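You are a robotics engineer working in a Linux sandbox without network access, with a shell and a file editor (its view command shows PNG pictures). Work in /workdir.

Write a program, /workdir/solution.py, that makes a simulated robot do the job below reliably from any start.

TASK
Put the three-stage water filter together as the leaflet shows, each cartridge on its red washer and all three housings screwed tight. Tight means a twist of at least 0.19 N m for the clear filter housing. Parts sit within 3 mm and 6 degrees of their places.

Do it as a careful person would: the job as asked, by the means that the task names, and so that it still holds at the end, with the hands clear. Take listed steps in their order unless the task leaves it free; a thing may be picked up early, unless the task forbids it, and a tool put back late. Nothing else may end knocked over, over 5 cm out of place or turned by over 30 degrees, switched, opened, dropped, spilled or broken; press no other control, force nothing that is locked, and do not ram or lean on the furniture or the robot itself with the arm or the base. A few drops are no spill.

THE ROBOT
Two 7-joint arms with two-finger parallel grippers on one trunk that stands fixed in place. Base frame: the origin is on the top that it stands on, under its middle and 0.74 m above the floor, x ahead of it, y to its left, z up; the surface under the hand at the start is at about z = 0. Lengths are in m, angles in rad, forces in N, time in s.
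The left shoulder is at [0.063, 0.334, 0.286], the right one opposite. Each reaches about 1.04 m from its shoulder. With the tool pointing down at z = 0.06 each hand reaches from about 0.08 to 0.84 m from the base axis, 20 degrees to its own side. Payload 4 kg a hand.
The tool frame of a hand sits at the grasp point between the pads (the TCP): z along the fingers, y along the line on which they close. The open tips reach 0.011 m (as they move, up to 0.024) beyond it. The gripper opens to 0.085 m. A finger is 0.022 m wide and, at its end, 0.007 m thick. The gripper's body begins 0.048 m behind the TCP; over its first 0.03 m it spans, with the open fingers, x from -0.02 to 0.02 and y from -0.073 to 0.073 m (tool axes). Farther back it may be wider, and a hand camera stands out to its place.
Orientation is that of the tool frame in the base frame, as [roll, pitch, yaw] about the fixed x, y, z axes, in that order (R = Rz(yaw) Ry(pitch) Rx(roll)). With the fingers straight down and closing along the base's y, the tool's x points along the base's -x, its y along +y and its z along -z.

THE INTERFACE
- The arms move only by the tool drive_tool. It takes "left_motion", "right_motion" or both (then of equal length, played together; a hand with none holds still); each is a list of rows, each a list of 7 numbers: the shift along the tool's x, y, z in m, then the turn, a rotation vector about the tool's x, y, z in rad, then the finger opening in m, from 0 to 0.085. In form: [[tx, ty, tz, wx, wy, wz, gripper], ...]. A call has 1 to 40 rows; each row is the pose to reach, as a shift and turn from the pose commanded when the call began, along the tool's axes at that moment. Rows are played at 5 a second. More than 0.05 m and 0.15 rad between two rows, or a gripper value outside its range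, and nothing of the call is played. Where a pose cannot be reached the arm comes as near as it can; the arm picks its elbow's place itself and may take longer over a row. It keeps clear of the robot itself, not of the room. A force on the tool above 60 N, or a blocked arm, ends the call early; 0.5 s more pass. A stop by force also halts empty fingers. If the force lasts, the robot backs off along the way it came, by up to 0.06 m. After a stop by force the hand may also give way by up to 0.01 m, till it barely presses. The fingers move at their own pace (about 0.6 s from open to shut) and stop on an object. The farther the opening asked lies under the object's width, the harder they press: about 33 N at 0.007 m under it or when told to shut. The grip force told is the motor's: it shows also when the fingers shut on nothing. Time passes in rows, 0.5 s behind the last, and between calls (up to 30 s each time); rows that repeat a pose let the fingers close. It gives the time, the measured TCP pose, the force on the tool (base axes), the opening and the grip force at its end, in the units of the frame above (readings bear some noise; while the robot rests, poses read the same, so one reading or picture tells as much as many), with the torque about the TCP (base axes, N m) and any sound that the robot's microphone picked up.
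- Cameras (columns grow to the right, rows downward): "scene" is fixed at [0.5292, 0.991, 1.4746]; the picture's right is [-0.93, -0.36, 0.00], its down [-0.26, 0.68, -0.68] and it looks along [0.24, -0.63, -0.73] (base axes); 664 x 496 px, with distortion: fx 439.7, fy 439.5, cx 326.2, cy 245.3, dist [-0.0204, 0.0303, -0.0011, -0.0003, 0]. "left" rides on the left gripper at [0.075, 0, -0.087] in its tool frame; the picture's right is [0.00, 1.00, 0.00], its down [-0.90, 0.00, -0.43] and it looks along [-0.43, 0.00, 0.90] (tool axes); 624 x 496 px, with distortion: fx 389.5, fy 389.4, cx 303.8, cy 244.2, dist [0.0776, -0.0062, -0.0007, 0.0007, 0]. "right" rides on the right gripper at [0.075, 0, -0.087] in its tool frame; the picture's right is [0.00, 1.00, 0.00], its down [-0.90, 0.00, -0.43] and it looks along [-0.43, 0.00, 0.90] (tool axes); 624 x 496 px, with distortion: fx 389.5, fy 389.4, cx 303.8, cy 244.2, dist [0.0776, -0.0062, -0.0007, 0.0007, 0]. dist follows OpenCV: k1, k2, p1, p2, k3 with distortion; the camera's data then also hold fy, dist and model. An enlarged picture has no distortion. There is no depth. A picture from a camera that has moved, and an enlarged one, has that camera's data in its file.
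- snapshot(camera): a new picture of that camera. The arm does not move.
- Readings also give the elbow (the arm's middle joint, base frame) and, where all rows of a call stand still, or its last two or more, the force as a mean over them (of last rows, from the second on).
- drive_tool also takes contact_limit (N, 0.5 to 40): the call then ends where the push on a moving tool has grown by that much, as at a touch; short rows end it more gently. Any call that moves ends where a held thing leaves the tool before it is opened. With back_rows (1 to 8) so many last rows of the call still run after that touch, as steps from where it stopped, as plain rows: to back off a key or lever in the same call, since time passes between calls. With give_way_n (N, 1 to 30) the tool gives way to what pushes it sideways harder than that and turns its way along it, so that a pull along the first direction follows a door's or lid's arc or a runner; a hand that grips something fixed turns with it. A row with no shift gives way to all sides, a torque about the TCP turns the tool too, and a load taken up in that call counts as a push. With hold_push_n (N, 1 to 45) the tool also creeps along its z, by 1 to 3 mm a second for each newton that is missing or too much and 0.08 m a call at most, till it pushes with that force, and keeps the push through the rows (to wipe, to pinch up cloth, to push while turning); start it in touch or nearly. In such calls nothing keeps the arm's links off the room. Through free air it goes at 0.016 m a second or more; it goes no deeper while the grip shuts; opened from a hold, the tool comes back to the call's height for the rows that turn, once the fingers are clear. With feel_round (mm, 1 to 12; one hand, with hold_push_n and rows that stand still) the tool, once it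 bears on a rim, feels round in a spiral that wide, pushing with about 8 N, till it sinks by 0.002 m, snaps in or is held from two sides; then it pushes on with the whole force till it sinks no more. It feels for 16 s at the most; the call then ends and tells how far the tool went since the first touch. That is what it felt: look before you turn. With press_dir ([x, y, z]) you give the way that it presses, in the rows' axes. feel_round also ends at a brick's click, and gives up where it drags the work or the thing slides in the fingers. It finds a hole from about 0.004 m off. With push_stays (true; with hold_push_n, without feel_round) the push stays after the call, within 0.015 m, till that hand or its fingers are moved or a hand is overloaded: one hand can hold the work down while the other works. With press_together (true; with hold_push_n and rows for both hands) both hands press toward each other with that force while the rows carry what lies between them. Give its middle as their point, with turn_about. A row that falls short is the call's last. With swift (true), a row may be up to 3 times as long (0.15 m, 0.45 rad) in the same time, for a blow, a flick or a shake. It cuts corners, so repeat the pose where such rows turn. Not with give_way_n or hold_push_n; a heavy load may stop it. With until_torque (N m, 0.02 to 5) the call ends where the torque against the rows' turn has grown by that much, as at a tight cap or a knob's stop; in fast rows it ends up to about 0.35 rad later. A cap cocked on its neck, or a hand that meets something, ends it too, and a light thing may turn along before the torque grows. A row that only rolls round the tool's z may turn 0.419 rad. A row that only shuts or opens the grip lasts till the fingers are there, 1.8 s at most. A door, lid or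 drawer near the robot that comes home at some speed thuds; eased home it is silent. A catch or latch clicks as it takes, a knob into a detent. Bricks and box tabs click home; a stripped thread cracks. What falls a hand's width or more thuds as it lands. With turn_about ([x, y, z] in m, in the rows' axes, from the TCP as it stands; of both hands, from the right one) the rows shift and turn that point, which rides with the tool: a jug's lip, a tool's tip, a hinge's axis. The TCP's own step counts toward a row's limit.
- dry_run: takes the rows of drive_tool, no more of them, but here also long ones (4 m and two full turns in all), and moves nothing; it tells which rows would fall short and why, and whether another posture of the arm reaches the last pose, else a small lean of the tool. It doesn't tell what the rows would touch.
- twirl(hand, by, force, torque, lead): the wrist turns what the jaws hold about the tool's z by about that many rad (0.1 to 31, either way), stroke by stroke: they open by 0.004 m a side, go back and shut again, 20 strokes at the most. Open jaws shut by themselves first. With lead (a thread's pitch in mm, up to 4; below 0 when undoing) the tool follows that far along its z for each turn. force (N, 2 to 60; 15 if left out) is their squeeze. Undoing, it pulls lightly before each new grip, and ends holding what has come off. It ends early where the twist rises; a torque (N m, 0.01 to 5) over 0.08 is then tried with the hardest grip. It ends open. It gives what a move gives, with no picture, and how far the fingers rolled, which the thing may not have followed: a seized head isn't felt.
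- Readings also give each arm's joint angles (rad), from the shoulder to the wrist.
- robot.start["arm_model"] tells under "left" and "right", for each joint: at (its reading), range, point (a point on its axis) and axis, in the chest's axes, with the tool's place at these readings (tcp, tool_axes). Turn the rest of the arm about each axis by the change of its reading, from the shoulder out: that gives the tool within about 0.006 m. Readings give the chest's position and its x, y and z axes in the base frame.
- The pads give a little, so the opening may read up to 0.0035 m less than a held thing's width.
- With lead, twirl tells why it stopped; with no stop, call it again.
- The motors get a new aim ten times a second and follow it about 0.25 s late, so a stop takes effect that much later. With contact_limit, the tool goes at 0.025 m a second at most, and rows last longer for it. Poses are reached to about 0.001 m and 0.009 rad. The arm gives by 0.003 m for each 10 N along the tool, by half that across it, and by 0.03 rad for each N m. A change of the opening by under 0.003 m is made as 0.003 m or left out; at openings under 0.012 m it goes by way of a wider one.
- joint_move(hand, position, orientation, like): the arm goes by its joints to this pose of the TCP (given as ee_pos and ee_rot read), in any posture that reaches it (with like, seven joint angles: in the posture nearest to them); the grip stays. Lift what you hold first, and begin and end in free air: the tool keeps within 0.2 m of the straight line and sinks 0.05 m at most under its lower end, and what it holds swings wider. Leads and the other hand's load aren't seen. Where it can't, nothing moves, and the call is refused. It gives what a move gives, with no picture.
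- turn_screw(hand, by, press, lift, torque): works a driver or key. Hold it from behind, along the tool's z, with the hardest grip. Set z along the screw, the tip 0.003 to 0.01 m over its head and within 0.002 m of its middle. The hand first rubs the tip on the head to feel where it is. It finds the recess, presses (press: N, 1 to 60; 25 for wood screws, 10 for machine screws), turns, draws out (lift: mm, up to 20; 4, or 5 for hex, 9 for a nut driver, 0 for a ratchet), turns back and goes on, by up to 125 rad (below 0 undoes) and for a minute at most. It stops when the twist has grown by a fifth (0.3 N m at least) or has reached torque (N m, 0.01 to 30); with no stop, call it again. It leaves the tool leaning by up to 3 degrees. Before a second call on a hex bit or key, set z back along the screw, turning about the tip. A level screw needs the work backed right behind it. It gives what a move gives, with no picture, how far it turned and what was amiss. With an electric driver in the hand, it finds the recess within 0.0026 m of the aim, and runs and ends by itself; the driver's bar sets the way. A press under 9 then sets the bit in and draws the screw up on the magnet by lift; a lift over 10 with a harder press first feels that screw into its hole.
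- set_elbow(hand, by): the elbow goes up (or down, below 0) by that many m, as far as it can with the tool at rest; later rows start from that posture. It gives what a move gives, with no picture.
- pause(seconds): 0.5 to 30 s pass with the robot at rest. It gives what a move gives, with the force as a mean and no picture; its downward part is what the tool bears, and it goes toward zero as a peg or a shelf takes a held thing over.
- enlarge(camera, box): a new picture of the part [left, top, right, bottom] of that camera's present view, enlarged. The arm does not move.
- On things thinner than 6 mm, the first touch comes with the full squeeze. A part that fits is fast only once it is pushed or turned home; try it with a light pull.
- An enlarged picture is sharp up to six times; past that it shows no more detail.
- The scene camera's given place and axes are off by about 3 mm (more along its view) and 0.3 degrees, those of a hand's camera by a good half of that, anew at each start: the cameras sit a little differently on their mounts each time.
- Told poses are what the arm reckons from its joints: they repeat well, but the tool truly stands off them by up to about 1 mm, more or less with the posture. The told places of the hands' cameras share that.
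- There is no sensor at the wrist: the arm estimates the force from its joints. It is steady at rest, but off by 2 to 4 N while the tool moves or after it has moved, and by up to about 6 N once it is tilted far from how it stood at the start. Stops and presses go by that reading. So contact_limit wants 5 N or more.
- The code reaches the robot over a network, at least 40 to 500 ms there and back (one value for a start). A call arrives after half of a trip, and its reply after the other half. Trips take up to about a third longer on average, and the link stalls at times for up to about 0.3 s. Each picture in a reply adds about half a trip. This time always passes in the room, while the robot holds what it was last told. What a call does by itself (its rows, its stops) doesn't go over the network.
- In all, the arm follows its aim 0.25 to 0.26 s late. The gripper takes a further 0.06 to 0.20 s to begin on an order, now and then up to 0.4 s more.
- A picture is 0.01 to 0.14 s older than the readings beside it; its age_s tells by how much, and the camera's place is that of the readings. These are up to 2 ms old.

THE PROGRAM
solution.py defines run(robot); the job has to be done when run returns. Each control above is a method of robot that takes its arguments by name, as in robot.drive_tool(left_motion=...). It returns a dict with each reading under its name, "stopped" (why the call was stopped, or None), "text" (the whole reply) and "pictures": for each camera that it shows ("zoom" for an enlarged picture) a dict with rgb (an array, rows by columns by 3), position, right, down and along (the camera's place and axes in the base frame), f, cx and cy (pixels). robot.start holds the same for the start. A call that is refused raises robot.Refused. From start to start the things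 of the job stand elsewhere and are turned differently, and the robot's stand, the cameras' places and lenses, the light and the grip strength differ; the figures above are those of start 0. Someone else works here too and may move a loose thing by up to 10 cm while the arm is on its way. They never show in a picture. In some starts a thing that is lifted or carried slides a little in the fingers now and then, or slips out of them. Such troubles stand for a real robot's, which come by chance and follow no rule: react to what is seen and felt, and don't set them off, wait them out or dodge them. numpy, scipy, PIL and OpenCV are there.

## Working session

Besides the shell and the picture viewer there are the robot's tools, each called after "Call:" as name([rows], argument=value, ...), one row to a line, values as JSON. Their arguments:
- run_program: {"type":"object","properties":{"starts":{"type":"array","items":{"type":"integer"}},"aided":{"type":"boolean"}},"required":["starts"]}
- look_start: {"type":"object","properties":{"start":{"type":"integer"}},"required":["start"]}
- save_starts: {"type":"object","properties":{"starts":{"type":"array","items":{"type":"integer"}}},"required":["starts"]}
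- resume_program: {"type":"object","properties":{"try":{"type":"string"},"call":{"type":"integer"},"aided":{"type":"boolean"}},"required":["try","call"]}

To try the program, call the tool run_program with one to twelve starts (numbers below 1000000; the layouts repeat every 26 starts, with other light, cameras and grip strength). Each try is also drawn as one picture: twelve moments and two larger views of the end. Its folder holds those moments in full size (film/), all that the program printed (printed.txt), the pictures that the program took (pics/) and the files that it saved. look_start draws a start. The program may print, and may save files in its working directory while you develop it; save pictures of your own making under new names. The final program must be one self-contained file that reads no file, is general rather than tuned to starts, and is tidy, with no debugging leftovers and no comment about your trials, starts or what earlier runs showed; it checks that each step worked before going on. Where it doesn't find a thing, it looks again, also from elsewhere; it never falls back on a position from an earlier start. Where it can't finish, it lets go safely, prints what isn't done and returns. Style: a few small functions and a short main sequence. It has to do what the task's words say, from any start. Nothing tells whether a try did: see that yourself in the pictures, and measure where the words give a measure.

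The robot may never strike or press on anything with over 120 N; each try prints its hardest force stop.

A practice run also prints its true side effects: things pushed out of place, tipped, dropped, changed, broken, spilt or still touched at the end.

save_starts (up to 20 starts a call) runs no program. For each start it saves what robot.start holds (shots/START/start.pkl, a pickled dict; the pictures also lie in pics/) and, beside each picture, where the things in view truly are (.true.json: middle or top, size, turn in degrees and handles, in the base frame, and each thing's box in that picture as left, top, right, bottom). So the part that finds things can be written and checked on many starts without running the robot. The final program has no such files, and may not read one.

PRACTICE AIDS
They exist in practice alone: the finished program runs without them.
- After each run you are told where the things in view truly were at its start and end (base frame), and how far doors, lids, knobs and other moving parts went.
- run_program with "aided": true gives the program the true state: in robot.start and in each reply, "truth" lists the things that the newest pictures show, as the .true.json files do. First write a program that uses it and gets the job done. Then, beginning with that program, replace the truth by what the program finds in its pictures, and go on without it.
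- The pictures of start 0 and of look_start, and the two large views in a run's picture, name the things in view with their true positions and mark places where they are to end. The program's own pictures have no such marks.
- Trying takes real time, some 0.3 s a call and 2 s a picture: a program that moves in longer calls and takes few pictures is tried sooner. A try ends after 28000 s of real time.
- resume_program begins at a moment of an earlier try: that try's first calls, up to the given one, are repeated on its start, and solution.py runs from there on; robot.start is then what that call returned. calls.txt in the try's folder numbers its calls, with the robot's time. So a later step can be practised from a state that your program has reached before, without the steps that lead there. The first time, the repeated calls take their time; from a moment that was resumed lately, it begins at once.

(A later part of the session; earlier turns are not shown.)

```bash
cd /workdir && sed -n 1,420p solution.py
```

```text
"""Assembles the three-stage water filter: washers, cartridges, then the housings, screwed tight."""
from collections import Counter, namedtuple
from contextlib import suppress
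from copy import copy
from dataclasses import dataclass, field, replace
from itertools import chain, product

import cv2
import numpy as np
from scipy.spatial.transform import Rotation

X, Y, UP = np.eye(3)
LEVEL = np.array([X, Y])

# Sizes in m. A part sits on its socket with its foot at the height `seat`, and waits at `rest`. It clears all that is
# there `entry` higher up, and has caught on something if it stops more than `snag` short. It is gripped `depth` under its
# top and `pad` from the fingertips, which come down `play` wider.
Kind = namedtuple("Kind", "name radius height seat rest entry snag depth pad play", defaults=[0.0] * 6)
WASHER = Kind("washer", 0.020, 0.005, 0.052, 0.013, 0.035, 0.009, 0.0025, 0.004, 0.010)
WHITE, BLACK, ORANGE = (Kind(colour + " cartridge", 0.020, 0.100, 0.057, 0.004, 0.028, 0.005, 0.015, 0.015, 0.018)
                        for colour in ("white", "black", "orange"))
HOUSING = Kind("housing", 0.028, 0.122, 0.049, 0.004, 0.123, 0.002, 0.015, 0.015, 0.018)
SOCKET = Kind("socket", 0.024, 0.032, 0.040)
SOCKETS = (-0.110, -0.025, 0.060)  # the stages, along the base from its middle toward the tap
BASE_TOP, PITCH, THREAD = 0.040, 0.003, 3 * 2 * np.pi
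# The leaflet's steps, as (kind, stage)
STEPS = [(WASHER, 0), (WASHER, 1), (WASHER, 2), (WHITE, 0), (BLACK, 1), (ORANGE, 2), (HOUSING, 2), (HOUSING, 1), (HOUSING, 0)]


class Trouble(Exception):
    """A step did not work out."""


# ---------------------------------------------------------------- geometry

def unit(v):
    return v / np.linalg.norm(v, axis=-1, keepdims=True)


def turn(axis, angles):
    return Rotation.from_rotvec(np.multiply.outer(np.asarray(angles, float), axis)).as_matrix()


def leaning(axis, start=UP):
    """The least turn that takes the direction `start` to this axis."""
    return Rotation.align_vectors([axis], [start])[0].as_matrix()


def heading(v):
    return np.arctan2(v[1], v[0])


def downward(yaw, tilt=0.0):
    """Tool axes with the fingers down and the camera's side facing `yaw`; `tilt` leans the wrist to that side."""
    return turn(UP, yaw) @ np.diag([1.0, -1.0, -1.0]) @ turn(Y, -tilt)


def circle(radius, z, count):
    a = np.arange(count) * 2 * np.pi / count
    return np.column_stack([radius * np.cos(a), radius * np.sin(a), np.full(count, z)])


def placed(pose, points):
    """Points of a thing that stands on the table at (x, y, yaw), in the robot's frame."""
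    return points @ turn(UP, pose[2]).T + [pose[0], pose[1], 0]


def cylinder(a, b, radius):
    """A solid, given as its function of distance."""
    a, b = np.asarray(a, float), np.asarray(b, float)
    axis, half = unit(b - a), np.linalg.norm(b - a) / 2

    def distance(points):
        offset = points - (a + b) / 2
        along = offset @ axis
        side = np.sqrt(np.maximum((offset ** 2).sum(-1) - along ** 2, 0)) - radius
        end = np.abs(along) - half
        return np.hypot(np.maximum(side, 0), np.maximum(end, 0)) + np.minimum(np.maximum(side, end), 0)
    return distance


def block(faces, pose=(0, 0, 0)):
    """A convex solid from faces (outward normal, offset), standing at (x, y, yaw)."""
    faces = np.array(faces, float)
    normals = faces[:, :3] @ turn(UP, pose[2]).T
    return lambda points: ((points - [pose[0], pose[1], 0]) @ normals.T - faces[:, 3]).max(-1)


def box(low, high, pose):
    return block(np.column_stack([np.vstack([np.eye(3), -np.eye(3)]), np.append(high, np.negative(low))]), pose)


def clearance(points, solids):
    return min(solid(points).min() for solid in solids)


def tip_reach(opening):
    """How far the fingertips stand beyond the TCP."""
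    return 0.024 - 0.0575 + np.sqrt(0.0575 ** 2 - (opening / 2 - 0.006) ** 2)


def finger_points(opening):
    """Points on one finger and its links, in tool axes."""
    y, tip = opening / 2, tip_reach(opening)
    profile = [(0.011, y, tip), (0.011, y + 0.007, tip), (0.011, y + 0.013, tip - 0.008), (0.011, y + 0.013, tip - 0.022),
               (0.014, y + 0.014, tip - 0.035), (0.014, y + 0.033, tip - 0.042), (0.019, y, tip - 0.055),
               (0.012, y / 2 + 0.051, tip / 2 - 0.05), (0.012, 0.070, -0.065)]
    return np.array([(a * x, y, z) for x, y, z in profile for a in (-1, 0, 1)])


def hand_points(opening):
    """Points on the gripper and its camera, in tool axes."""
    half = np.vstack([finger_points(opening), [(x, 0.070, -0.083) for x in (-0.012, 0.012)],
                      [(x, 0.014, z) for x, z in ((0.05, -0.105), (0.064, -0.09), (0.089, -0.078), (0.1, -0.1))],
                      [(x, y, -0.137) for x in (0.05, 0.08) for y in (0.016, 0.047)]])
    return np.vstack([half, half * [1, -1, 1], circle(0.038, -0.098, 10), circle(0.038, -0.14, 10)])


@dataclass(eq=False)
class Part:
    """A part's pose, and how well it showed there."""
    kind: Kind
    foot: np.ndarray
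    axis: np.ndarray = field(default_factory=UP.copy)
    score: float = 0.0

    @property
    def middle(self):
        return self.foot + self.kind.height / 2 * self.axis

    @property
    def at_rest(self):
        return abs(self.foot[2] - self.kind.rest) < 1e-6

    @property
    def lying(self):
        return self.axis[2] < 0.7

    def solid(self):
        return cylinder(self.foot, self.foot + self.kind.height * self.axis, self.kind.radius)

    def points(self, margin=0.0):
        heights = np.linspace(-margin, self.kind.height + margin, 2 + int(self.kind.height / 0.05))
        return self.foot + np.vstack([circle(self.kind.radius + margin, z, 12) for z in heights]) @ leaning(self.axis).T

    def grasp_place(self, axes, depth):
        """Where the TCP is when the hand, turned to `axes`, grips it so far under its top."""
        return self.foot + (self.kind.height - depth) * self.axis - (tip_reach(2 * self.kind.radius) - self.kind.pad) * axes[:, 2]

    def carry(self, p, axes, target):
        """Where the tool pose (p, axes) goes when it moves with this part to the target's pose."""
        rotation = leaning(target.axis, self.axis)
        return target.foot + rotation @ (p - self.foot), rotation @ axes


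# ---------------------------------------------------------------- the arms

LINK_RADIUS, WIDE = 0.05, 0.085
SWIVELS = np.radians(np.arange(-75, 76, 15))


def euler_zyz(axes):
    """Both sets of z, y, z joint angles that give these axes."""
    a = np.arctan2(axes[:, 1, 2], axes[:, 0, 2])
    b = np.arccos(np.clip(axes[:, 2, 2], -1, 1))
    c = np.arctan2(axes[:, 2, 1], -axes[:, 2, 0])
    return np.column_stack([a, b, c]), np.column_stack([a - np.copysign(np.pi, a), -b, c - np.copysign(np.pi, c)])


def twin(q):
    """The other joint angles that put every link in the same place, with the shoulder turned half round."""
    return np.array([q[0] - np.copysign(np.pi, q[0]), -q[1], q[2] - np.copysign(np.pi, q[2]), *q[3:]])


class Arm:
    """One arm: its kinematics, its last readings and its moves."""

    def __init__(self, robot, side):
        self.robot, self.side, self.outward = robot, side, Y if side == "left" else -Y
        model, chest = robot.start["arm_model"][side], np.array(robot.start["chest position"])
        self.joints = list(zip(np.array(model["point"]) + chest, unit(np.array(model["axis"])), model["at"]))
        self.tool = np.array(model["tcp"]) + chest, np.array(model["tool_axes"]).T
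        self.low, self.high = np.array(model["range"]).T
        points, axes, tcp, tool = (v[0] for v in self.forward(np.zeros(7)))
        self.signs, self.stretched = np.sign(axes.sum(1)), tool
        self.shoulder = np.append(points[0, :2], points[1, 2])
        self.lengths = np.diff([*points[[1, 3, 5], 2], tcp[2]])
        self.opening, self.load, self.other, self.camera = WIDE, None, None, None
        self.shunned = []  # postures that it failed to get to
        self.note(robot.start)

    def note(self, reply):
        """Takes over the readings of a reply; gives the reason if the call was stopped."""
        self.p = np.array(reply[self.side + "_ee_pos"])
        self.axes = Rotation.from_euler("xyz", reply[self.side + "_ee_rot"]).as_matrix()
        self.q = np.array(reply[self.side + "_joint angles"])
        self.width, self.twist = reply[self.side + "_width"], reply[self.side + "_wrist_torque"][2]
        return reply["stopped"]

    def forward(self, q):
        """Joint points, joint axes, TCP and tool axes for rows of joint angles."""
        q = np.atleast_2d(q)
        rotation, shift, points, axes = np.tile(np.eye(3), (len(q), 1, 1)), np.zeros((len(q), 3)), [], []
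        for (point, axis, at), angles in zip(self.joints, q.T):
            points.append(rotation @ point + shift)
            axes.append(rotation @ axis)
            rotation = rotation @ turn(axis, angles - at)
            shift = points[-1] - rotation @ point
        return np.stack(points, 1), np.stack(axes, 1), rotation @ self.tool[0] + shift, rotation @ self.tool[1]

    def postures(self, p, axes):
        """Rough joint angles for a tool pose, for each swing of the elbow; out of range where it is too far or near."""
        upper, fore, hand = self.lengths
        wrist = p - hand * axes[:, 2] - self.shoulder
        d = np.linalg.norm(wrist)
        bend = np.arccos(np.clip((d * d - upper ** 2 - fore ** 2) / (2 * upper * fore), -1, 1))
        lift = np.arctan2(fore * np.sin(bend), upper + fore * np.cos(bend))
        shoulder = turn(wrist / d, SWIVELS) @ turn(UP, heading(wrist)) @ turn(Y, np.arccos(wrist[2] / d) - lift)
        rest = (shoulder @ turn(Y, bend)).transpose(0, 2, 1) @ axes @ self.stretched.T
        return self.signs * np.vstack([np.column_stack([a, np.full(len(a), bend), b])
                                       for a, b in product(euler_zyz(shoulder), euler_zyz(rest))])

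    def follow(self, q, p, axes):
        """The joint angles near q that give a tool pose exactly."""
        for _ in range(4):
            points, hinges, tcp, tool = (v[0] for v in self.forward(q))
            error = np.append(p - tcp, Rotation.from_matrix(axes @ tool.T).as_rotvec())
            jacobian = np.hstack([np.cross(hinges, tcp - points), hinges])
            q = q + jacobian @ np.linalg.solve(jacobian.T @ jacobian + 1e-4 * np.eye(6), error)
        return q

    def slack(self, q):
        """How far the joints are from their ends, and the elbow from being stretched."""
        return np.minimum(np.minimum(q - self.low, self.high - q).min(-1), q[..., 3] - 0.35)

    def link_points(self, q):
        points, _, tcp, tool = self.forward(q)
        elbow, wrist = points[:, 3], points[:, 5]
        return np.stack([self.shoulder + s * (elbow - self.shoulder) for s in (0.75, 1)]
                        + [elbow + s * (wrist - elbow) for s in (0.25, 0.5, 0.75, 1)]
                        + [tcp - s * tool[:, :, 2] for s in (0.25, 0.2)], 1)

    def body(self):
        return np.vstack([hand_points(self.width), *([self.load.points()] if self.load else [])])

    def hold(self, part):
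        """Notes how a part sits between the fingers, which centre it."""
        self.load = Part(part.kind, (part.foot - self.p) @ self.axes * [1, 0, 1], unit(part.axis @ self.axes * [1, 0, 1]))

    def held(self):
        return Part(self.load.kind, self.p + self.axes @ self.load.foot, self.axes @ self.load.axis)

    def holds(self, kind):
        return self.opening < self.width - 0.003 and abs(self.width - 2 * kind.radius) < 0.006

    def column(self):
        return cylinder(self.shoulder * [1, 1, 0], self.shoulder + 0.05 * UP, LINK_RADIUS + 0.012)

    def solids(self, q):
        points, _, tcp, _ = (v[0] for v in self.forward(q))
        links = [(self.shoulder, points[3], LINK_RADIUS), (points[3], points[5], LINK_RADIUS), (points[5], tcp, 0.085)]
        return [self.column()] + [cylinder(a - 0.04 * unit(b - a), b + 0.04 * unit(b - a), r + 0.012) for a, b, r in links]

    def look(self):
        picture = self.robot.snapshot(camera=self.side)["pictures"][self.side]
        self.camera = self.camera or Camera(picture, self.p, self.axes)
        return View(self.camera, picture["rgb"], self.p, self.axes, self.width)

    def drive(self, rows, **limits):
        rows = [[float(v) for v in row] for row in rows]
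        return self.note(self.robot.drive_tool(**{self.side + "_motion": rows}, **limits))

    def slide(self, p, axes=None, step=0.03, **limits):
        """Moves the tool in a straight line; gives the reason if it was stopped."""
        shift = self.axes.T @ (p - self.p)
        twist = np.zeros(3) if axes is None else Rotation.from_matrix(self.axes.T @ axes).as_rotvec()
        count = int(np.clip(np.ceil(max(np.linalg.norm(shift) / step, np.linalg.norm(twist) / 0.12)), 1, 40))
        return self.drive([[*shift * i / count, *twist * i / count, self.opening] for i in range(1, count + 1)], **limits)

    def grip(self, opening):
        self.opening = opening
        return self.drive([[0] * 6 + [opening]])

    def spin(self, angle, down, **limits):
        """Turns the tool about one of its own directions, and follows the thread along it."""
        angles = np.linspace(0, angle, 2 + int(abs(angle) / (0.4 if down[2] > 0.999 else 0.14)))[1:]
        return self.drive([[*a * PITCH / (2 * np.pi) * down, *a * down, self.opening] for a in angles], **limits)

    def swing(self, q, halvings=2):
        """Goes to a posture by the joints, in halves if that is refused; gives the reason if it was stopped."""
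        _, _, p, axes = (v[0] for v in self.forward(q))
        orientation = Rotation.from_matrix(axes).as_euler("xyz")
        try:
            return self.note(self.robot.joint_move(hand=self.side, position=p.tolist(),
                                                   orientation=orientation.tolist(), like=q.tolist()))
        except self.robot.Refused as refusal:
            if not halvings:
                return f"refused: {refusal}"
        return self.swing((self.q + q) / 2, halvings - 1) or self.swing(q, halvings - 1)


# ---------------------------------------------------------------- what stands where

# The robot's mast, and the unseen room behind it
REAR = [cylinder([0.02, 0, 0], [0.02, 0, 0.1], 0.065), cylinder([0.005, 0, 0.08], [-0.165, 0, 0.85], 0.03), block([[1, 0, 0, -0.2]])]
PLATE = np.array(list(product((-0.16, 0.16), (-0.055, 0.055), (0, BASE_TOP))))
LEAFLET = np.array([(x, y, z) for x, z in ((0.1, 0), (-0.1, 0), (-0.05, 0.27)) for y in (-0.215, 0.215)])


def beyond(point, direction):
    """The room past a point, which the robot has not looked at; it may use a little more low down and beside its shoulders."""
    normal, offset = -direction, -point @ direction
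    return [block([[*normal, offset - 0.04]]), block([[*normal, offset], [-1, 0, 0, -0.18], [0, 0, -1, -0.28]])]


@dataclass
class Bench:
    """What the robot knows of the table."""
    base: np.ndarray = None  # (x, y, yaw)
    leaflet: np.ndarray = None  # (x, y, yaw)
    loose: list = field(default_factory=list)
    homes: list = field(default_factory=list)  # the parts as they waited on their trays
    bumps: list = field(default_factory=list)  # solids where a fingertip met something unseen
    fitted: list = field(default_factory=list)  # the steps that are done
    turned: list = field(default_factory=lambda: [0.0] * 3)  # how far each housing is screwed on
    tight: list = field(default_factory=list)  # the stages that are screwed down

    def seated(self, kind, stage):
        sunk = PITCH * min(self.turned[stage], THREAD) / (2 * np.pi) if kind is HOUSING else 0
        return Part(kind, placed(self.base, np.array([SOCKETS[stage], 0, kind.seat - sunk])))

    def stack(self, stage):
        """The socket of a stage and what is fitted on it."""
        return [self.seated(kind, stage) for kind, s in [(SOCKET, stage)] + self.fitted if s == stage]

    def limits(self):
        """The room past the two trays."""
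        housings, others = (np.mean([home.foot for home in self.homes if (home.kind is HOUSING) == flag], 0) * [1, 1, 0]
                            for flag in (True, False))
        row = unit(others - housings)
        return beyond(others + 0.225 * row, row) + beyond(housings - 0.33 * row, -row)

    def furniture(self):
        leaflet = [[0, 1, 0, 0.215], [0, -1, 0, 0.215], [0.876, 0, 0.483, 0.089], [-0.985, 0, 0.171, 0.1], [0, 0, 1, 0.27]]
        return REAR + [box(PLATE[0], PLATE[-1], self.base), box([0.125, -0.063, 0], [0.139, 0.028, 0.213], self.base),
                       block(leaflet, self.leaflet)]

    def solids(self, *handled):
        """The table and all else to keep clear of, but for these parts and the stacks that they stand on."""
        stacks = [stack for stack in map(self.stack, range(3))
                  if all(np.linalg.norm((part.foot - stack[0].foot)[:2]) > 0.015 for part in handled)]
        parts = [part for part in sum(stacks, self.loose) if part not in handled]
        return [block([[0, 0, 1, 0]])] + self.furniture() + self.limits() + self.bumps + [part.solid() for part in parts]

    def has_room(self, part):
        return clearance(np.vstack([part.points(), part.middle]), self.solids()[1:]) > 0.004

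    def free_places(self, kind):
        """Where a part may be stood: on its tray, or on the table behind the trays."""
        behind = placed([0, 0, self.base[2]], 0.2 * Y)
        behind *= np.sign(behind[:2] @ (self.leaflet - self.base)[:2])
        feet = [home.foot for home in self.homes if home.kind.rest == kind.rest]
        feet += [home.foot * [1, 1, 0] + behind for home in self.homes if WASHER not in (home.kind, kind)]
        return [Part(kind, foot) for foot in feet if self.has_room(Part(kind, foot))]


# ---------------------------------------------------------------- planning

YAWS = np.radians(np.arange(0, 360, 15))
TILTS = np.radians([0, 10, -10, 20, -20, 30, -30, -40])
LYING_TILTS = np.radians([45, -45, 60, -60, -75, -90, 90, 120, -120, 135, -135])
# Where an idle hand may wait, as (ahead, outward, height, pitch)
WAITING_POSES = [*product((0.25, 0.4, 0.52), (0.12, 0.25, 0.4, 0.55, 0.66), [0.4], [0]), *product((0.28, 0.45), (0.2, 0.33), [0.65], [-0.9])]
LIFT, STROKE_OPENING = 0.12, 0.066
BUDGETS = (6.5, 9, np.inf)  # a stance costs the more the nearer it comes to things and to the joints' ends, and the more it leans
Stance = namedtuple("Stance", "cost p axes q")  # the tool's pose at the work, and the posture from which it comes there
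Plan = namedtuple("Plan", "arm part target pick put")


def gaps(arm, q, solids):
    """For each posture and solid, the gap to the arm, its hand and its load."""
    _, _, p, axes = arm.forward(q)
    links, riders = arm.link_points(q), p[:, None] + arm.body() @ axes.transpose(0, 2, 1)
    return np.column_stack([np.minimum(solid(links).min(1) - LINK_RADIUS, solid(riders).min(1)) for solid in solids])


def route(arm, goal, solids):
    """Postures that lead from the present one to the goal in straight, free joint moves; none if none are found."""
    need = np.minimum(0.025, gaps(arm, np.array([arm.q, goal]), solids).min(0) - 0.003)

    def free(a, b):
        q = np.linspace(a, b, 3 + int(np.abs(b - a) @ [30, 30, 20, 20, 12, 12, 4]))
        return all((gaps(arm, part, solids) >= need).all() for part in (q[::6], q))

    def shortened(path):
        last = next(i for i in range(len(path) - 1, 0, -1) if i == 1 or free(path[0], path[i]))
        return [path[last]] + (shortened(path[last:]) if last < len(path) - 1 else [])

    if free(arm.q, goal):
        return [goal]
    random, trees = np.random.default_rng(0), ([[arm.q]], [[goal]])
    vias = arm.q + random.random((1500, 1)) * (goal - arm.q) + random.normal(0, np.linspace(0.1, 0.8, 1500)[:, None], (1500, 7))
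    for via in vias[(arm.slack(vias) > 0.05) & (gaps(arm, vias, solids) >= need).all(1)]:
        nearest = [min(tree, key=lambda path: np.linalg.norm(path[-1] - via)) for tree in trees]
        joined = [free(path[-1], via) for path in nearest]
        if all(joined):
            return shortened(nearest[0] + [via] + nearest[1][::-1])
        if any(joined):
            trees[joined[1]].append(nearest[joined[1]] + [via])
    return []


def travel(arm, goal, solids):
    """Takes the arm along a free route, in pieces short enough for joint_move to run them straight."""
    def fail(reason):
        arm.shunned.append(goal)
        raise Trouble(f"the {arm.side} arm does not get on ({reason})")

    start = arm.q
    for end in route(arm, goal, solids + [arm.column()] + arm.other.solids(arm.other.q)) or fail("no free way"):
```

```bash
cd /workdir && sed -n 420,800p solution.py
```

```text
    for end in route(arm, goal, solids + [arm.column()] + arm.other.solids(arm.other.q)) or fail("no free way"):
        pieces = 1 + int(np.linalg.norm((end - start) * [1, 1, 1, 1, 1, 1, 0.7]) / 1.15)
        for q in np.linspace(start, end, pieces + 1)[1:]:
            stopped = arm.swing(q)
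            if stopped or np.abs(arm.q - q).max() > 1:
                fail(stopped or "it took another posture")
        start = end


def waiting_stances(arm, postures, solids):
    """Where the other arm can wait while this one takes these postures."""
    idle = arm.other
    need = min(0.022, gaps(arm, postures, [idle.column()]).min() - 0.003)
    for (x, y, z, pitch), yaw in product(WAITING_POSES, YAWS[::6]):
        stance = best_stance(idle, [(x * X + y * idle.outward + z * UP, turn(Y, pitch) @ downward(yaw))], solids, idle.q)
        if stance and gaps(idle, stance.q, solids).min() > 0.01 and gaps(arm, postures, idle.solids(stance.q)).min() > need:
            yield stance


def make_room(arm, postures, solids):
    """Takes the other arm out of the space that this one is about to sweep, no higher than it has to go."""
    def cost(stance):
        return stance.p[2], stance.cost + 150 * (np.maximum(0.15 - gaps(idle, stance.q, swept), 0) ** 2).sum()

    idle = arm.other
    swept = [solid for a, b in zip([arm.q] + postures, postures) for q in np.linspace(a, b, 3) for solid in arm.solids(q)]
    if gaps(idle, idle.q, swept).min() > 0.08:
        return
    goals = [stance.q for stance in sorted(waiting_stances(arm, postures, solids), key=cost)[:6]]
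    for q in goals + [twin(q) for q in goals]:
        if idle.slack(q) > 0.06 and route(idle, q, solids + [idle.column()] + arm.solids(arm.q)):
            return travel(idle, q, solids)


def best_stance(arm, poses, solids, near):
    """The best way for the arm to pass through these tool poses; None if there is none."""
    q = np.array([arm.postures(p, axes) for p, axes in poses])
    slack = np.minimum(arm.slack(q).min(0), np.abs(q[..., 5]).min(0) + 0.1)
    steady = (np.abs(np.diff(q[..., :6], axis=0)) < 0.9).all((0, 2)) & (np.abs(np.diff(q[..., 6], axis=0)) < 2).all(0)
    usable = np.flatnonzero((slack > 0.06) & steady)
    if not len(usable):
        return None
    links = arm.link_points(q[:, usable].reshape(-1, 7)).reshape(len(poses), len(usable), -1, 3)
    gap = np.min([solid(links).min((0, 2)) for solid in solids + [arm.other.column()]], 0) - LINK_RADIUS
    cost = (6 * np.maximum(0.35 - slack[usable], 0) + 30 * np.maximum(0.05 - gap, 0) + 0.4 * np.abs(SWIVELS[usable % len(SWIVELS)])
            + 2 * np.maximum(np.abs(q[0, usable, 2]) - 1.3, 0) + np.abs(q[0, usable] - near) @ [0.1, 0.1, 0.1, 0.1, 0.1, 0.1, 0.05]
            + sum(3 * (np.abs(q[0, usable] - bad).max(1) < 0.4) for bad in arm.shunned) + np.where(gap > 0.01, 0, np.inf))
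    best = cost.argmin()
    return Stance(cost[best], *poses[-1], q[0, usable[best]]) if gap[best] > 0.01 else None


def from_above(kind, axes):
    return [LIFT * UP]


def past_camera(kind, axes):
    """Shifts from a part's seat that lead to where the camera sees the socket past, or through, the part in the hand."""
    side = unit(axes[:, 0] * [1, 1, 0])
    aside = 0 if kind is HOUSING else 0.038 + 0.045 * axes[:, 2] @ side
    return [(kind.entry + rise) * UP - aside * side for rise in (0.04, 0)]


def work_stance(arm, part, grasp, way, solids, near, budget):
    """The best stance within a budget for holding a part at its pose with a grasp (tilt, depth), coming by way(kind, axes)."""
    hand, outline, stances = hand_points(2 * part.kind.radius + part.kind.play), part.points(), []
    end_on = part.kind is HOUSING and -0.75 < grasp[0] < -0.2  # the camera would look along it, where it hardly shows
    for axes in leaning(part.axis) @ downward(YAWS + heading(part.axis), grasp[0]):
        lean = np.arccos(np.clip(-axes[2, 2], -1, 1))
        cost = 1.5 * lean + 4 * max(lean - 0.8, 0) + 2.5 * end_on
        if abs(axes[2, 1]) > 0.1 or lean > 1.6 or cost > budget:
            continue
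        p, shifts = part.grasp_place(axes, grasp[1]), way(part.kind, axes)
        fingers = p + hand @ axes.T
        off_ground = fingers + np.outer(np.clip(outline[:, 2].min() + 0.012 - fingers[:, 2], 0, 0.016), UP)
        gap = min([clearance(off_ground, solids + [arm.column(), arm.other.column()])]
                  + [clearance(np.vstack([fingers, outline]) + shift, solids) for shift in shifts])
        stance = gap > 0.003 and best_stance(arm, [(p + shift, axes) for shift in [*shifts, 0]], solids, near)
        if stance:
            stances.append(stance._replace(cost=cost + stance.cost + 150 * max(0.012 - gap, 0) + 10 * max(0.04 - gap, 0)))
    return min((stance for stance in stances if stance.cost < budget), key=lambda stance: stance.cost, default=None)


def grasps(part):
    """The ways to grip a part, as (tilt against its axis, depth under its top)."""
    if part.lying:
        return product(LYING_TILTS, part.kind.height * np.array([0.2, 0.33, 0.46, 0.62, 0.8]))
    return product(TILTS[:3] if part.kind is WASHER and not part.at_rest else TILTS, [part.kind.depth])


def can_carry(plan, solids):
    """Whether the other arm can keep out of the way, and a free route leads from stance to stance with the part in the hand."""
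    ghost = copy(plan.arm)
    ghost.q, ghost.p, ghost.axes, ghost.width = plan.pick.q, plan.pick.p, plan.pick.axes, 2 * plan.part.kind.radius
    ghost.hold(plan.part)
    return (any(waiting_stances(ghost, [plan.pick.q, plan.put.q], solids))
            and route(ghost, plan.put.q, solids + [ghost.column(), ghost.other.column()]))


def plan_move(arms, bench, part, target, way, budget):
    """The best arm and stances within a budget for taking a part to a target with one grasp; None if there are none."""
    best = None
    for grasp, arm in product(grasps(part), arms):
        pick = work_stance(arm, part, grasp, from_above, bench.solids(part), arm.q, budget)
        put = pick and work_stance(arm, target, grasp, way, bench.solids(part, target), pick.q, budget - pick.cost)
        plan = Plan(arm, part, target, pick, put)
        if put and can_carry(plan, bench.solids(part)):
            budget, best = pick.cost + put.cost, plan
    return best


def stopovers(arms, bench, part, seat, budget):
    """Poses from which a part gets to its seat: standing at a free place, or else lying there so that it can be stood up."""
    if not plan_move(arms, bench, part, part, from_above, 2 * budget):
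        return
    bench = replace(bench, loose=[other for other in bench.loose if other is not part])
    places = [place for place in bench.free_places(part.kind) if plan_move(arms, bench, place, seat, past_camera, budget)]
    places.sort(key=lambda place: np.linalg.norm(place.foot - part.foot))
    yield from places
    for place, axis in product(places if part.lying else [], circle(1, 0, 8)):
        laid = Part(part.kind, place.foot + part.kind.radius * UP - part.kind.height / 2 * axis, axis)
        if bench.has_room(laid) and plan_move(arms, bench, laid, place, from_above, budget - 1):
            yield laid


def plan_fit(arms, bench, seat):
    """A plan that takes a part to its seat or else, as a toppled one needs, a step nearer to that; easy moves come first."""
    parts = sorted((part for part in bench.loose if part.kind is seat.kind), key=lambda part: np.linalg.norm(part.foot - seat.foot))
    direct = ((part, seat, past_camera, np.inf) for part in parts if not part.lying)
    indirect = ((part, stopover, from_above, budget) for budget, part in product(BUDGETS, parts)
                for stopover in stopovers(arms, bench, part, seat, budget))
    for move in chain(direct, indirect):
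        plan = plan_move(arms, bench, *move)
        if plan:
            return plan
    raise Trouble(f"neither arm can take the {seat.kind.name} to its socket")


def plan_strokes(arms, bench, housing):
    """The arm that screws a housing down, the angle of its strokes and the stance at which they begin."""
    solids, columns, options = bench.solids(housing), [arm.column() for arm in arms], []
    p = housing.grasp_place(downward(0), HOUSING.depth)
    for tilt in TILTS[:3]:
        gap = np.array([clearance(p + hand_points(STROKE_OPENING) @ axes.T, solids + columns) for axes in downward(YAWS, tilt)])
        for arm, steps, first in product(arms, (10, 8, 6, 4), range(len(YAWS))):
            sweep = first - np.arange(steps + 1)
            poses = [(p + rise * UP, downward(YAWS[i], tilt)) for rise, i in [(0.055, first), *product([0], sweep[::2])]]
            stance = gap[sweep].min() > 0.003 and best_stance(arm, poses, solids, arm.q)
            if stance:
                cost = stance.cost + 8 / steps + 150 * max(0.007 - gap[sweep].min(), 0)
                options.append((cost, arm, steps * YAWS[1], stance._replace(axes=poses[0][1])))
        if options:
            return min(options, key=lambda option: option[0])[1:]
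    raise Trouble("neither arm can turn the housing")


# ---------------------------------------------------------------- seeing

BRIGHT, RED, BLUE = np.eye(3)  # log brightness and two log colour ratios, whose steps do not depend on the light
CLEAR, FAIR, FAINT = 0.55, 0.45, 0.25  # scores, from a model that surely shows down to one that hardly does
# Each probe of a model is a point on an edge, the way out across it, the step in colour there and the thing's thickness.
Model = namedtuple("Model", "probes round gain signed")
Sighting = namedtuple("Sighting", "score origin axes")


class Camera:
    """A hand's camera: its lens, and where it sits in the tool's axes."""

    def __init__(self, picture, p, axes):
        lens = np.array([[picture["f"], 0, picture["cx"]], [0, picture.get("fy", picture["f"]), picture["cy"]], [0, 0, 1]])
        self.eye = (picture["position"] - p) @ axes
        self.matrix = lens @ [picture["right"], picture["down"], picture["along"]] @ axes
        self.maps = cv2.initUndistortRectifyMap(lens, np.array(picture.get("dist", np.zeros(5))), None, lens,
                                                picture["rgb"].shape[1::-1], cv2.CV_32FC1)

    def calibrate(self, views):
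        """Corrects the camera's place by where the wide open fingers show."""
        fingers = View(self, np.mean([view.rgb for view in views], 0), np.zeros(3), np.eye(3))
        self.eye = self.eye - refine([fingers], FINGERS, np.zeros(3), np.eye(3), 0.005 * np.eye(3)).origin


class View:
    """A picture taken with the tool at (p, axes); given their opening, the fingers are blanked out."""

    def __init__(self, camera, rgb, p, axes, opening=None):
        self.camera, self.rgb, self.p, self.axes, self.opening = camera, rgb, p, axes, opening
        logs = np.log(cv2.GaussianBlur(np.float32(rgb), (0, 0), 0.8) + 10)
        channels = logs @ np.float32([[1 / 3, 1, -1], [1 / 3, -2, 0], [1 / 3, 1, 1]])
        self.image = cv2.remap(channels, *camera.maps, cv2.INTER_LINEAR, borderValue=[np.nan] * 3)
        for side in (-1, 1) if opening else ():
            self.blank(p + finger_points(opening) * [1, side, 1] @ axes.T)

    def fresh(self):
        return View(self.camera, self.rgb, self.p, self.axes, self.opening)

    @property
    def eye(self):
        return self.p + self.axes @ self.camera.eye

    def pixels(self, points):
        image = (points - self.eye) @ (self.axes @ self.camera.matrix.T)
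        return np.float32(image[..., :2] / np.maximum(image[..., 2:], 1e-3))

    def colours(self, points):
        """The colours at rows of points; NaN where they are not in the picture."""
        return cv2.remap(self.image, self.pixels(points), None, cv2.INTER_LINEAR, borderValue=[np.nan] * 3)

    def blank(self, points):
        """Takes a convex thing out of the picture."""
        cv2.fillConvexPoly(self.image, cv2.convexHull(np.int32(self.pixels(points).clip(-3e4, 3e4).round())), [np.nan] * 3)


def arc(radius, z, way, step, span=(0, 180), count=10, thick=1.0):
    """Probes on a circle, over a span of degrees from the side that faces the camera; `way` is (outward, upward)."""
    a = np.radians(np.linspace(*span, 2 * count + 1)[1::2])
    outward = np.column_stack([np.cos(a), np.sin(a), 0 * a])
    return np.hstack([radius * outward + z * UP, way[0] * outward + way[1] * UP, np.tile([*step, thick], (count, 1))])


def line(a, b, way, step, count=4, thick=1.0):
    return np.hstack([np.linspace(a, b, 2 * count + 1)[1::2], np.tile([*way, *step, thick], (count, 1))])


def flank(radius, low, high, step, count=4, thick=1.0):
    """Probes on the outline of a cylinder's side."""
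    return line([0.2 * radius, radius, low], [0.2 * radius, radius, high], Y, step, count, thick)


def mirrored(round, *probes, gain=1.0, signed=True):
    half = np.vstack(probes)
    return Model(np.vstack([half, half * [1, -1, 1, 1, -1, 1, 1, 1, 1, 1]]), round, gain, signed)


def cartridge_model(side, lying):
    """A cartridge whose side differs from its white caps by this step."""
    pale = 2 * BRIGHT - 5 * BLUE
    bands = [arc(r, z, (-up, up), side, (0, 75), 3 if lying else 6, 0.004)
             for r, z, up in ((0.0193, 0.0066, -1), (0.02, 0.0918, 1)) if side.any()]
    if lying:
        ends = [arc(0.0195, z, (0, up), pale, count=6, thick=0.004) for z, up in ((0, -1), (0.1, 1))]
        return mirrored(True, flank(0.0194, 0.01, 0.09, pale + side, 8), *ends, *bands)
    hole = [arc(0.00645, 0.0984, (-1, 0), 3 * BRIGHT, span, count) for span, count in (((0, 100), 12), ((100, 180), 6))]
    return mirrored(True, *hole, arc(0.0199, 0.0984, (1, 0.5), pale, (90, 180), 8), flank(0.0194, 0.01, 0.07, pale + side, 6),
                    *(bands or [arc(0.02, 0, (1, -1), pale, (0, 75), 6, 0.002)]))


TINT, PAPER = 7 * BLUE - 2 * BRIGHT, 3 * BRIGHT - 8 * BLUE
SIDES = {WHITE: 0 * BLUE, BLACK: -4 * BRIGHT, ORANGE: -2 * BLUE - 2 * BRIGHT}
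UPRIGHT = {
    WASHER: mirrored(True, arc(0.0202, 0.0005, (1, 0), 2 * RED, (0, 90), 8), arc(0.0202, 0.003, (1, 0), 2 * RED, (90, 180), 8),
                     arc(0.006, 0.003, (-1, 0), 2 * RED, count=3)),
    HOUSING: mirrored(True, arc(0.028, 0.002, (1, -1), TINT, (0, 90), 8, 0.002), arc(0.0272, 0.0116, (-1, 1), 7 * BLUE, (0, 70), 5, 0.002),
                      arc(0.028, 0.0815, (0.3, -2), 7 * BLUE, (0, 75), 12), arc(0.0275, 0.1135, (-0.3, 2), 7 * BLUE, (0, 75), 12),
                      flank(0.0276, 0.084, 0.112, TINT, 4, 0.002), arc(0.0277, 0.1135, (1, 0.5), TINT, (80, 180), 12, 0.002), gain=1.5),
    SOCKET: mirrored(True, arc(0.0235, 0.001, (1, 0), 2 * BLUE, (0, 90), 6, 0.003), arc(0.0225, 0.0102, (1, 0), 2 * BLUE, (90, 180), 6, 0.003),
                     arc(0.0063, 0.0117, (1, 0), -2 * BLUE, (0, 90), 3), arc(0.0063, 0.0272, (1, 0), -2 * BLUE, (90, 180), 3)),
    **{kind: cartridge_model(side, False) for kind, side in SIDES.items()}}
# In the hand the white cartridge is shaded and in front of the white base, so its edges count whichever way they step.
HELD = {**UPRIGHT, WHITE: mirrored(
    True, arc(0.00645, 0.0984, (-1, 0), 3 * BRIGHT, (0, 100), 12), arc(0.0199, 0.0984, (-1, 1), 6 * BRIGHT, (0, 70), 6),
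    *[np.vstack([arc(0.0199, 0.0984, (1, 0.5), step, (100, 180), 6), flank(0.0194, 0.01, 0.07, step), arc(0.02, 0, (1, -1), step, (0, 75), 8)])
      for step in (6 * BRIGHT, 10 * BLUE)], signed=False)}
LYING = {
    WASHER: UPRIGHT[WASHER],
    HOUSING: mirrored(True, *[arc(0.028, z, (0, up), 7 * BLUE, span, count, 0.004)
                              for z, up in ((0.002, -1), (0.0116, 1)) for span, count in (((0, 90), 8), ((90, 180), 3))],
                      flank(0.028, 0.003, 0.011, 7 * BLUE, 2, 0.003), flank(0.027, 0.02, 0.08, -4 * BRIGHT, 6, 0.002),
                      flank(0.0276, 0.084, 0.112, TINT, 4, 0.002), arc(0.024, 0.12, (0.5, 1), -3 * BRIGHT, count=4, thick=0.003), gain=1.3),
    **{kind: cartridge_model(side, True) for kind, side in SIDES.items()}}
FIXTURES = {
    "base": mirrored(False, line([-0.15, 0.055, 0.037], [0.15, 0.055, 0.037], Y, PAPER, 8),
                     *[line([x, 0, 0.037], [x, 0.045, 0.037], np.sign(x) * X, PAPER, 5) for x in (-0.16, 0.16)],
                     *[arc(0.0235, 0.046, (1, 0), -3 * BRIGHT, count=4) + np.append(x, np.zeros(9)) for x in SOCKETS]),
    "leaflet": mirrored(False, line([0.096, 0, 0], [0.096, 0.21, 0], X, PAPER, 6), line([0.096, 0.21, 0], [0.023, 0.21, 0.13], Y, PAPER, 8))}
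FINGERS = mirrored(False, line([0.011, 0.0435, 0.0087], [0.011, 0.0485, 0.0087], X + UP / 2, -2 * BRIGHT),
                   line([0.007, 0.0425, 0.0112], [-0.007, 0.0425, 0.0112], -Y, -2 * BRIGHT),
                   line([-0.0106, 0.0425, 0.005], [-0.0106, 0.0425, -0.022], -Y, -2 * BRIGHT))


def match(views, model, origins, axes, reach):
    """For each pose, how well the model's edges show there (up to about 1), judged from `reach` on either side of them."""
    point, way, step, thick = np.split(model.probes, [3, 6, 9], axis=1)
    pairs, count = np.vstack([point - way * np.minimum(reach, thick), point + way * reach]), len(point)
    total, seen = np.zeros((2, len(origins)))
    for view in views:
        middles = origins + axes @ point.mean(0)
        inside = np.flatnonzero((np.abs(view.pixels(middles) - view.image.shape[1::-1] * np.array(0.5)) < 380).all(1))
        for rows in np.array_split(inside, 1 + len(inside) // 2000) if len(inside) else ():
            frames = axes[rows]
            if model.round:
                across = unit(np.cross(frames[:, :, 2], view.eye - origins[rows]))
                frames = np.stack([np.cross(across, frames[:, :, 2]), across, frames[:, :, 2]], 2)
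            colours = view.colours(origins[rows, None] + pairs @ frames.transpose(0, 2, 1))
            steps = np.tanh(np.einsum("npc,pc->np", colours[:, :count] - colours[:, count:], np.float32(step)))
            total[rows] += np.nansum(steps if model.signed else np.abs(steps), 1)
            seen[rows] += np.isfinite(steps).sum(1)
    return model.gain * total / (0.8 * seen + 0.2 * count * np.sqrt(len(views)))


def refine(views, model, origin, axes, shifts, turns=(), pivot=0 * UP):
    """The best pose near a guess. `shifts` and `turns` (about a point of the model) are the ways in which it may be off."""
    ways = np.array([[*way, 0, 0, 0] for way in shifts] + [[0, 0, 0, *way] for way in turns])
    finest = 0.003 * min(np.linalg.norm(view.eye - origin - axes @ pivot) for view in views)
    coarsest = max(0.6 * np.abs(ways[:, :3]).max(), finest)

    def poses(amounts):
        change = amounts @ ways
        turned = Rotation.from_rotvec(change[:, 3:]).as_matrix() @ axes
        return origin + change[:, :3] + (axes - turned) @ pivot, turned

    random, mean, spread = np.random.default_rng(0), np.zeros(len(ways)), np.eye(len(ways)) / 3
    for reach in [*np.geomspace(coarsest, finest, 6), finest, finest, finest]:
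        amounts = random.multivariate_normal(mean, spread, 100 * len(ways))
        best = amounts[np.argsort(0.03 * (amounts ** 2).sum(1) - match(views, model, *poses(amounts), reach))[:10 * len(ways)]]
        mean, spread = best.mean(0), 1.5 * np.cov(best.T) + 0.15 * spread
    origins, turned = poses(mean[None])
    return Sighting(match(views, model, origins, turned, 2 * finest)[0], origins[0], turned[0])


def search(views, model, places, attitudes, spacing, count):
    """The best few distinct poses among all these places and attitudes."""
    scores = np.array([match(views, model, places, np.tile(axes, (len(places), 1, 1)), 0.8 * spacing) for axes in attitudes])
    best, found = scores.max(0), []
    for _ in range(count):
        i = best.argmax()
        found.append((places[i], attitudes[scores[:, i].argmax()]))
        best[np.linalg.norm(places - places[i], axis=1) < 0.03] = -1
    return found


def grid(spacing, z, centre=(0.45, 0), reach=(0.45, 0.9)):
    x, y = np.meshgrid(*[np.arange(c - r, c + r, spacing) for c, r in zip(centre, reach)])
    return np.column_stack([x.ravel(), y.ravel(), np.full(x.size, z)])


def find_fixture(views, name, known=None):
    """The (x, y, yaw) of the base or the leaflet; it is looked for near its known pose, if there is one."""
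    places, yaws = (grid(0.018, 0), YAWS) if known is None else (grid(0.018, 0, known[:2], (0.15, 0.15)), known[2] + YAWS[:7] - YAWS[3])
    starts = search(views, FIXTURES[name], places, turn(UP, np.append(yaws, yaws + YAWS[1] / 2)), 0.018, 6)
    best = max((refine(views, FIXTURES[name], *start, 0.018 * LEVEL, [0.1 * UP]) for start in starts), key=lambda seen: seen.score)
    if best.score < FAINT:
        raise Trouble(f"the {name} is not in sight")
    return np.append(best.origin[:2], heading(best.axes[:, 0]))


def examine(views, part, shifts, turns=(), pivot=None, upright=UPRIGHT):
    """A part's best pose near its supposed one; the turns are about its middle, or so far over its foot."""
    pivot = part.kind.height / 2 if pivot is None else pivot
    seen = refine(views, (LYING if part.lying else upright)[part.kind], part.foot, leaning(part.axis), shifts, turns, pivot * UP)
    return Part(part.kind, seen.origin, seen.axes[:, 2], seen.score)


def shows(part):
    """Whether a part was seen well enough to go by; little else is as red as a washer."""
    return part.score > (FAINT if part.kind is WASHER else FAIR)


def at_rest(views, kind, place, shift):
    return examine(views, Part(kind, np.append(place[:2], kind.rest)), shift * LEVEL)


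def anyhow(views, part, shift):
    """A part's pose near a guess: at rest on its tray, or lying as high and steep as supposed, unless it shows clearly better otherwise."""
    angle = shift / max(part.kind.height / 2, 0.03)
    free = examine(views, part, shift * np.eye(3), angle * leaning(part.axis).T[:2])
    plain = examine(views, part, shift * LEVEL, [angle * UP]) if part.lying else at_rest(views, part.kind, free.foot, shift)
    share = 0.97 if part.lying and len(views) > 2 else 0.85
    return free if free.score > max(FAIR, plain.score / share) else plain


def colour_fits(views, part):
    """Whether a cartridge has the right step in colour from its cap to its side."""
    steps = [np.full(3, np.nan)]
    for view in views:
        side = np.cross(np.cross(part.axis, unit(view.eye - part.middle)), part.axis)
        if np.linalg.norm(side) > 0.2:
            cap, wall = view.colours(part.foot + np.array([[[0.0965, 0.019], [0.065, 0.02]]]) @ [part.axis, unit(side)])[0]
            steps.append(wall - cap)
    bright, _, blue = np.ma.median(np.ma.masked_invalid(steps), 0).filled(0)
    return part.kind not in SIDES or part.kind is (ORANGE if blue < -0.4 else BLACK if bright < -0.8 else WHITE)
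```

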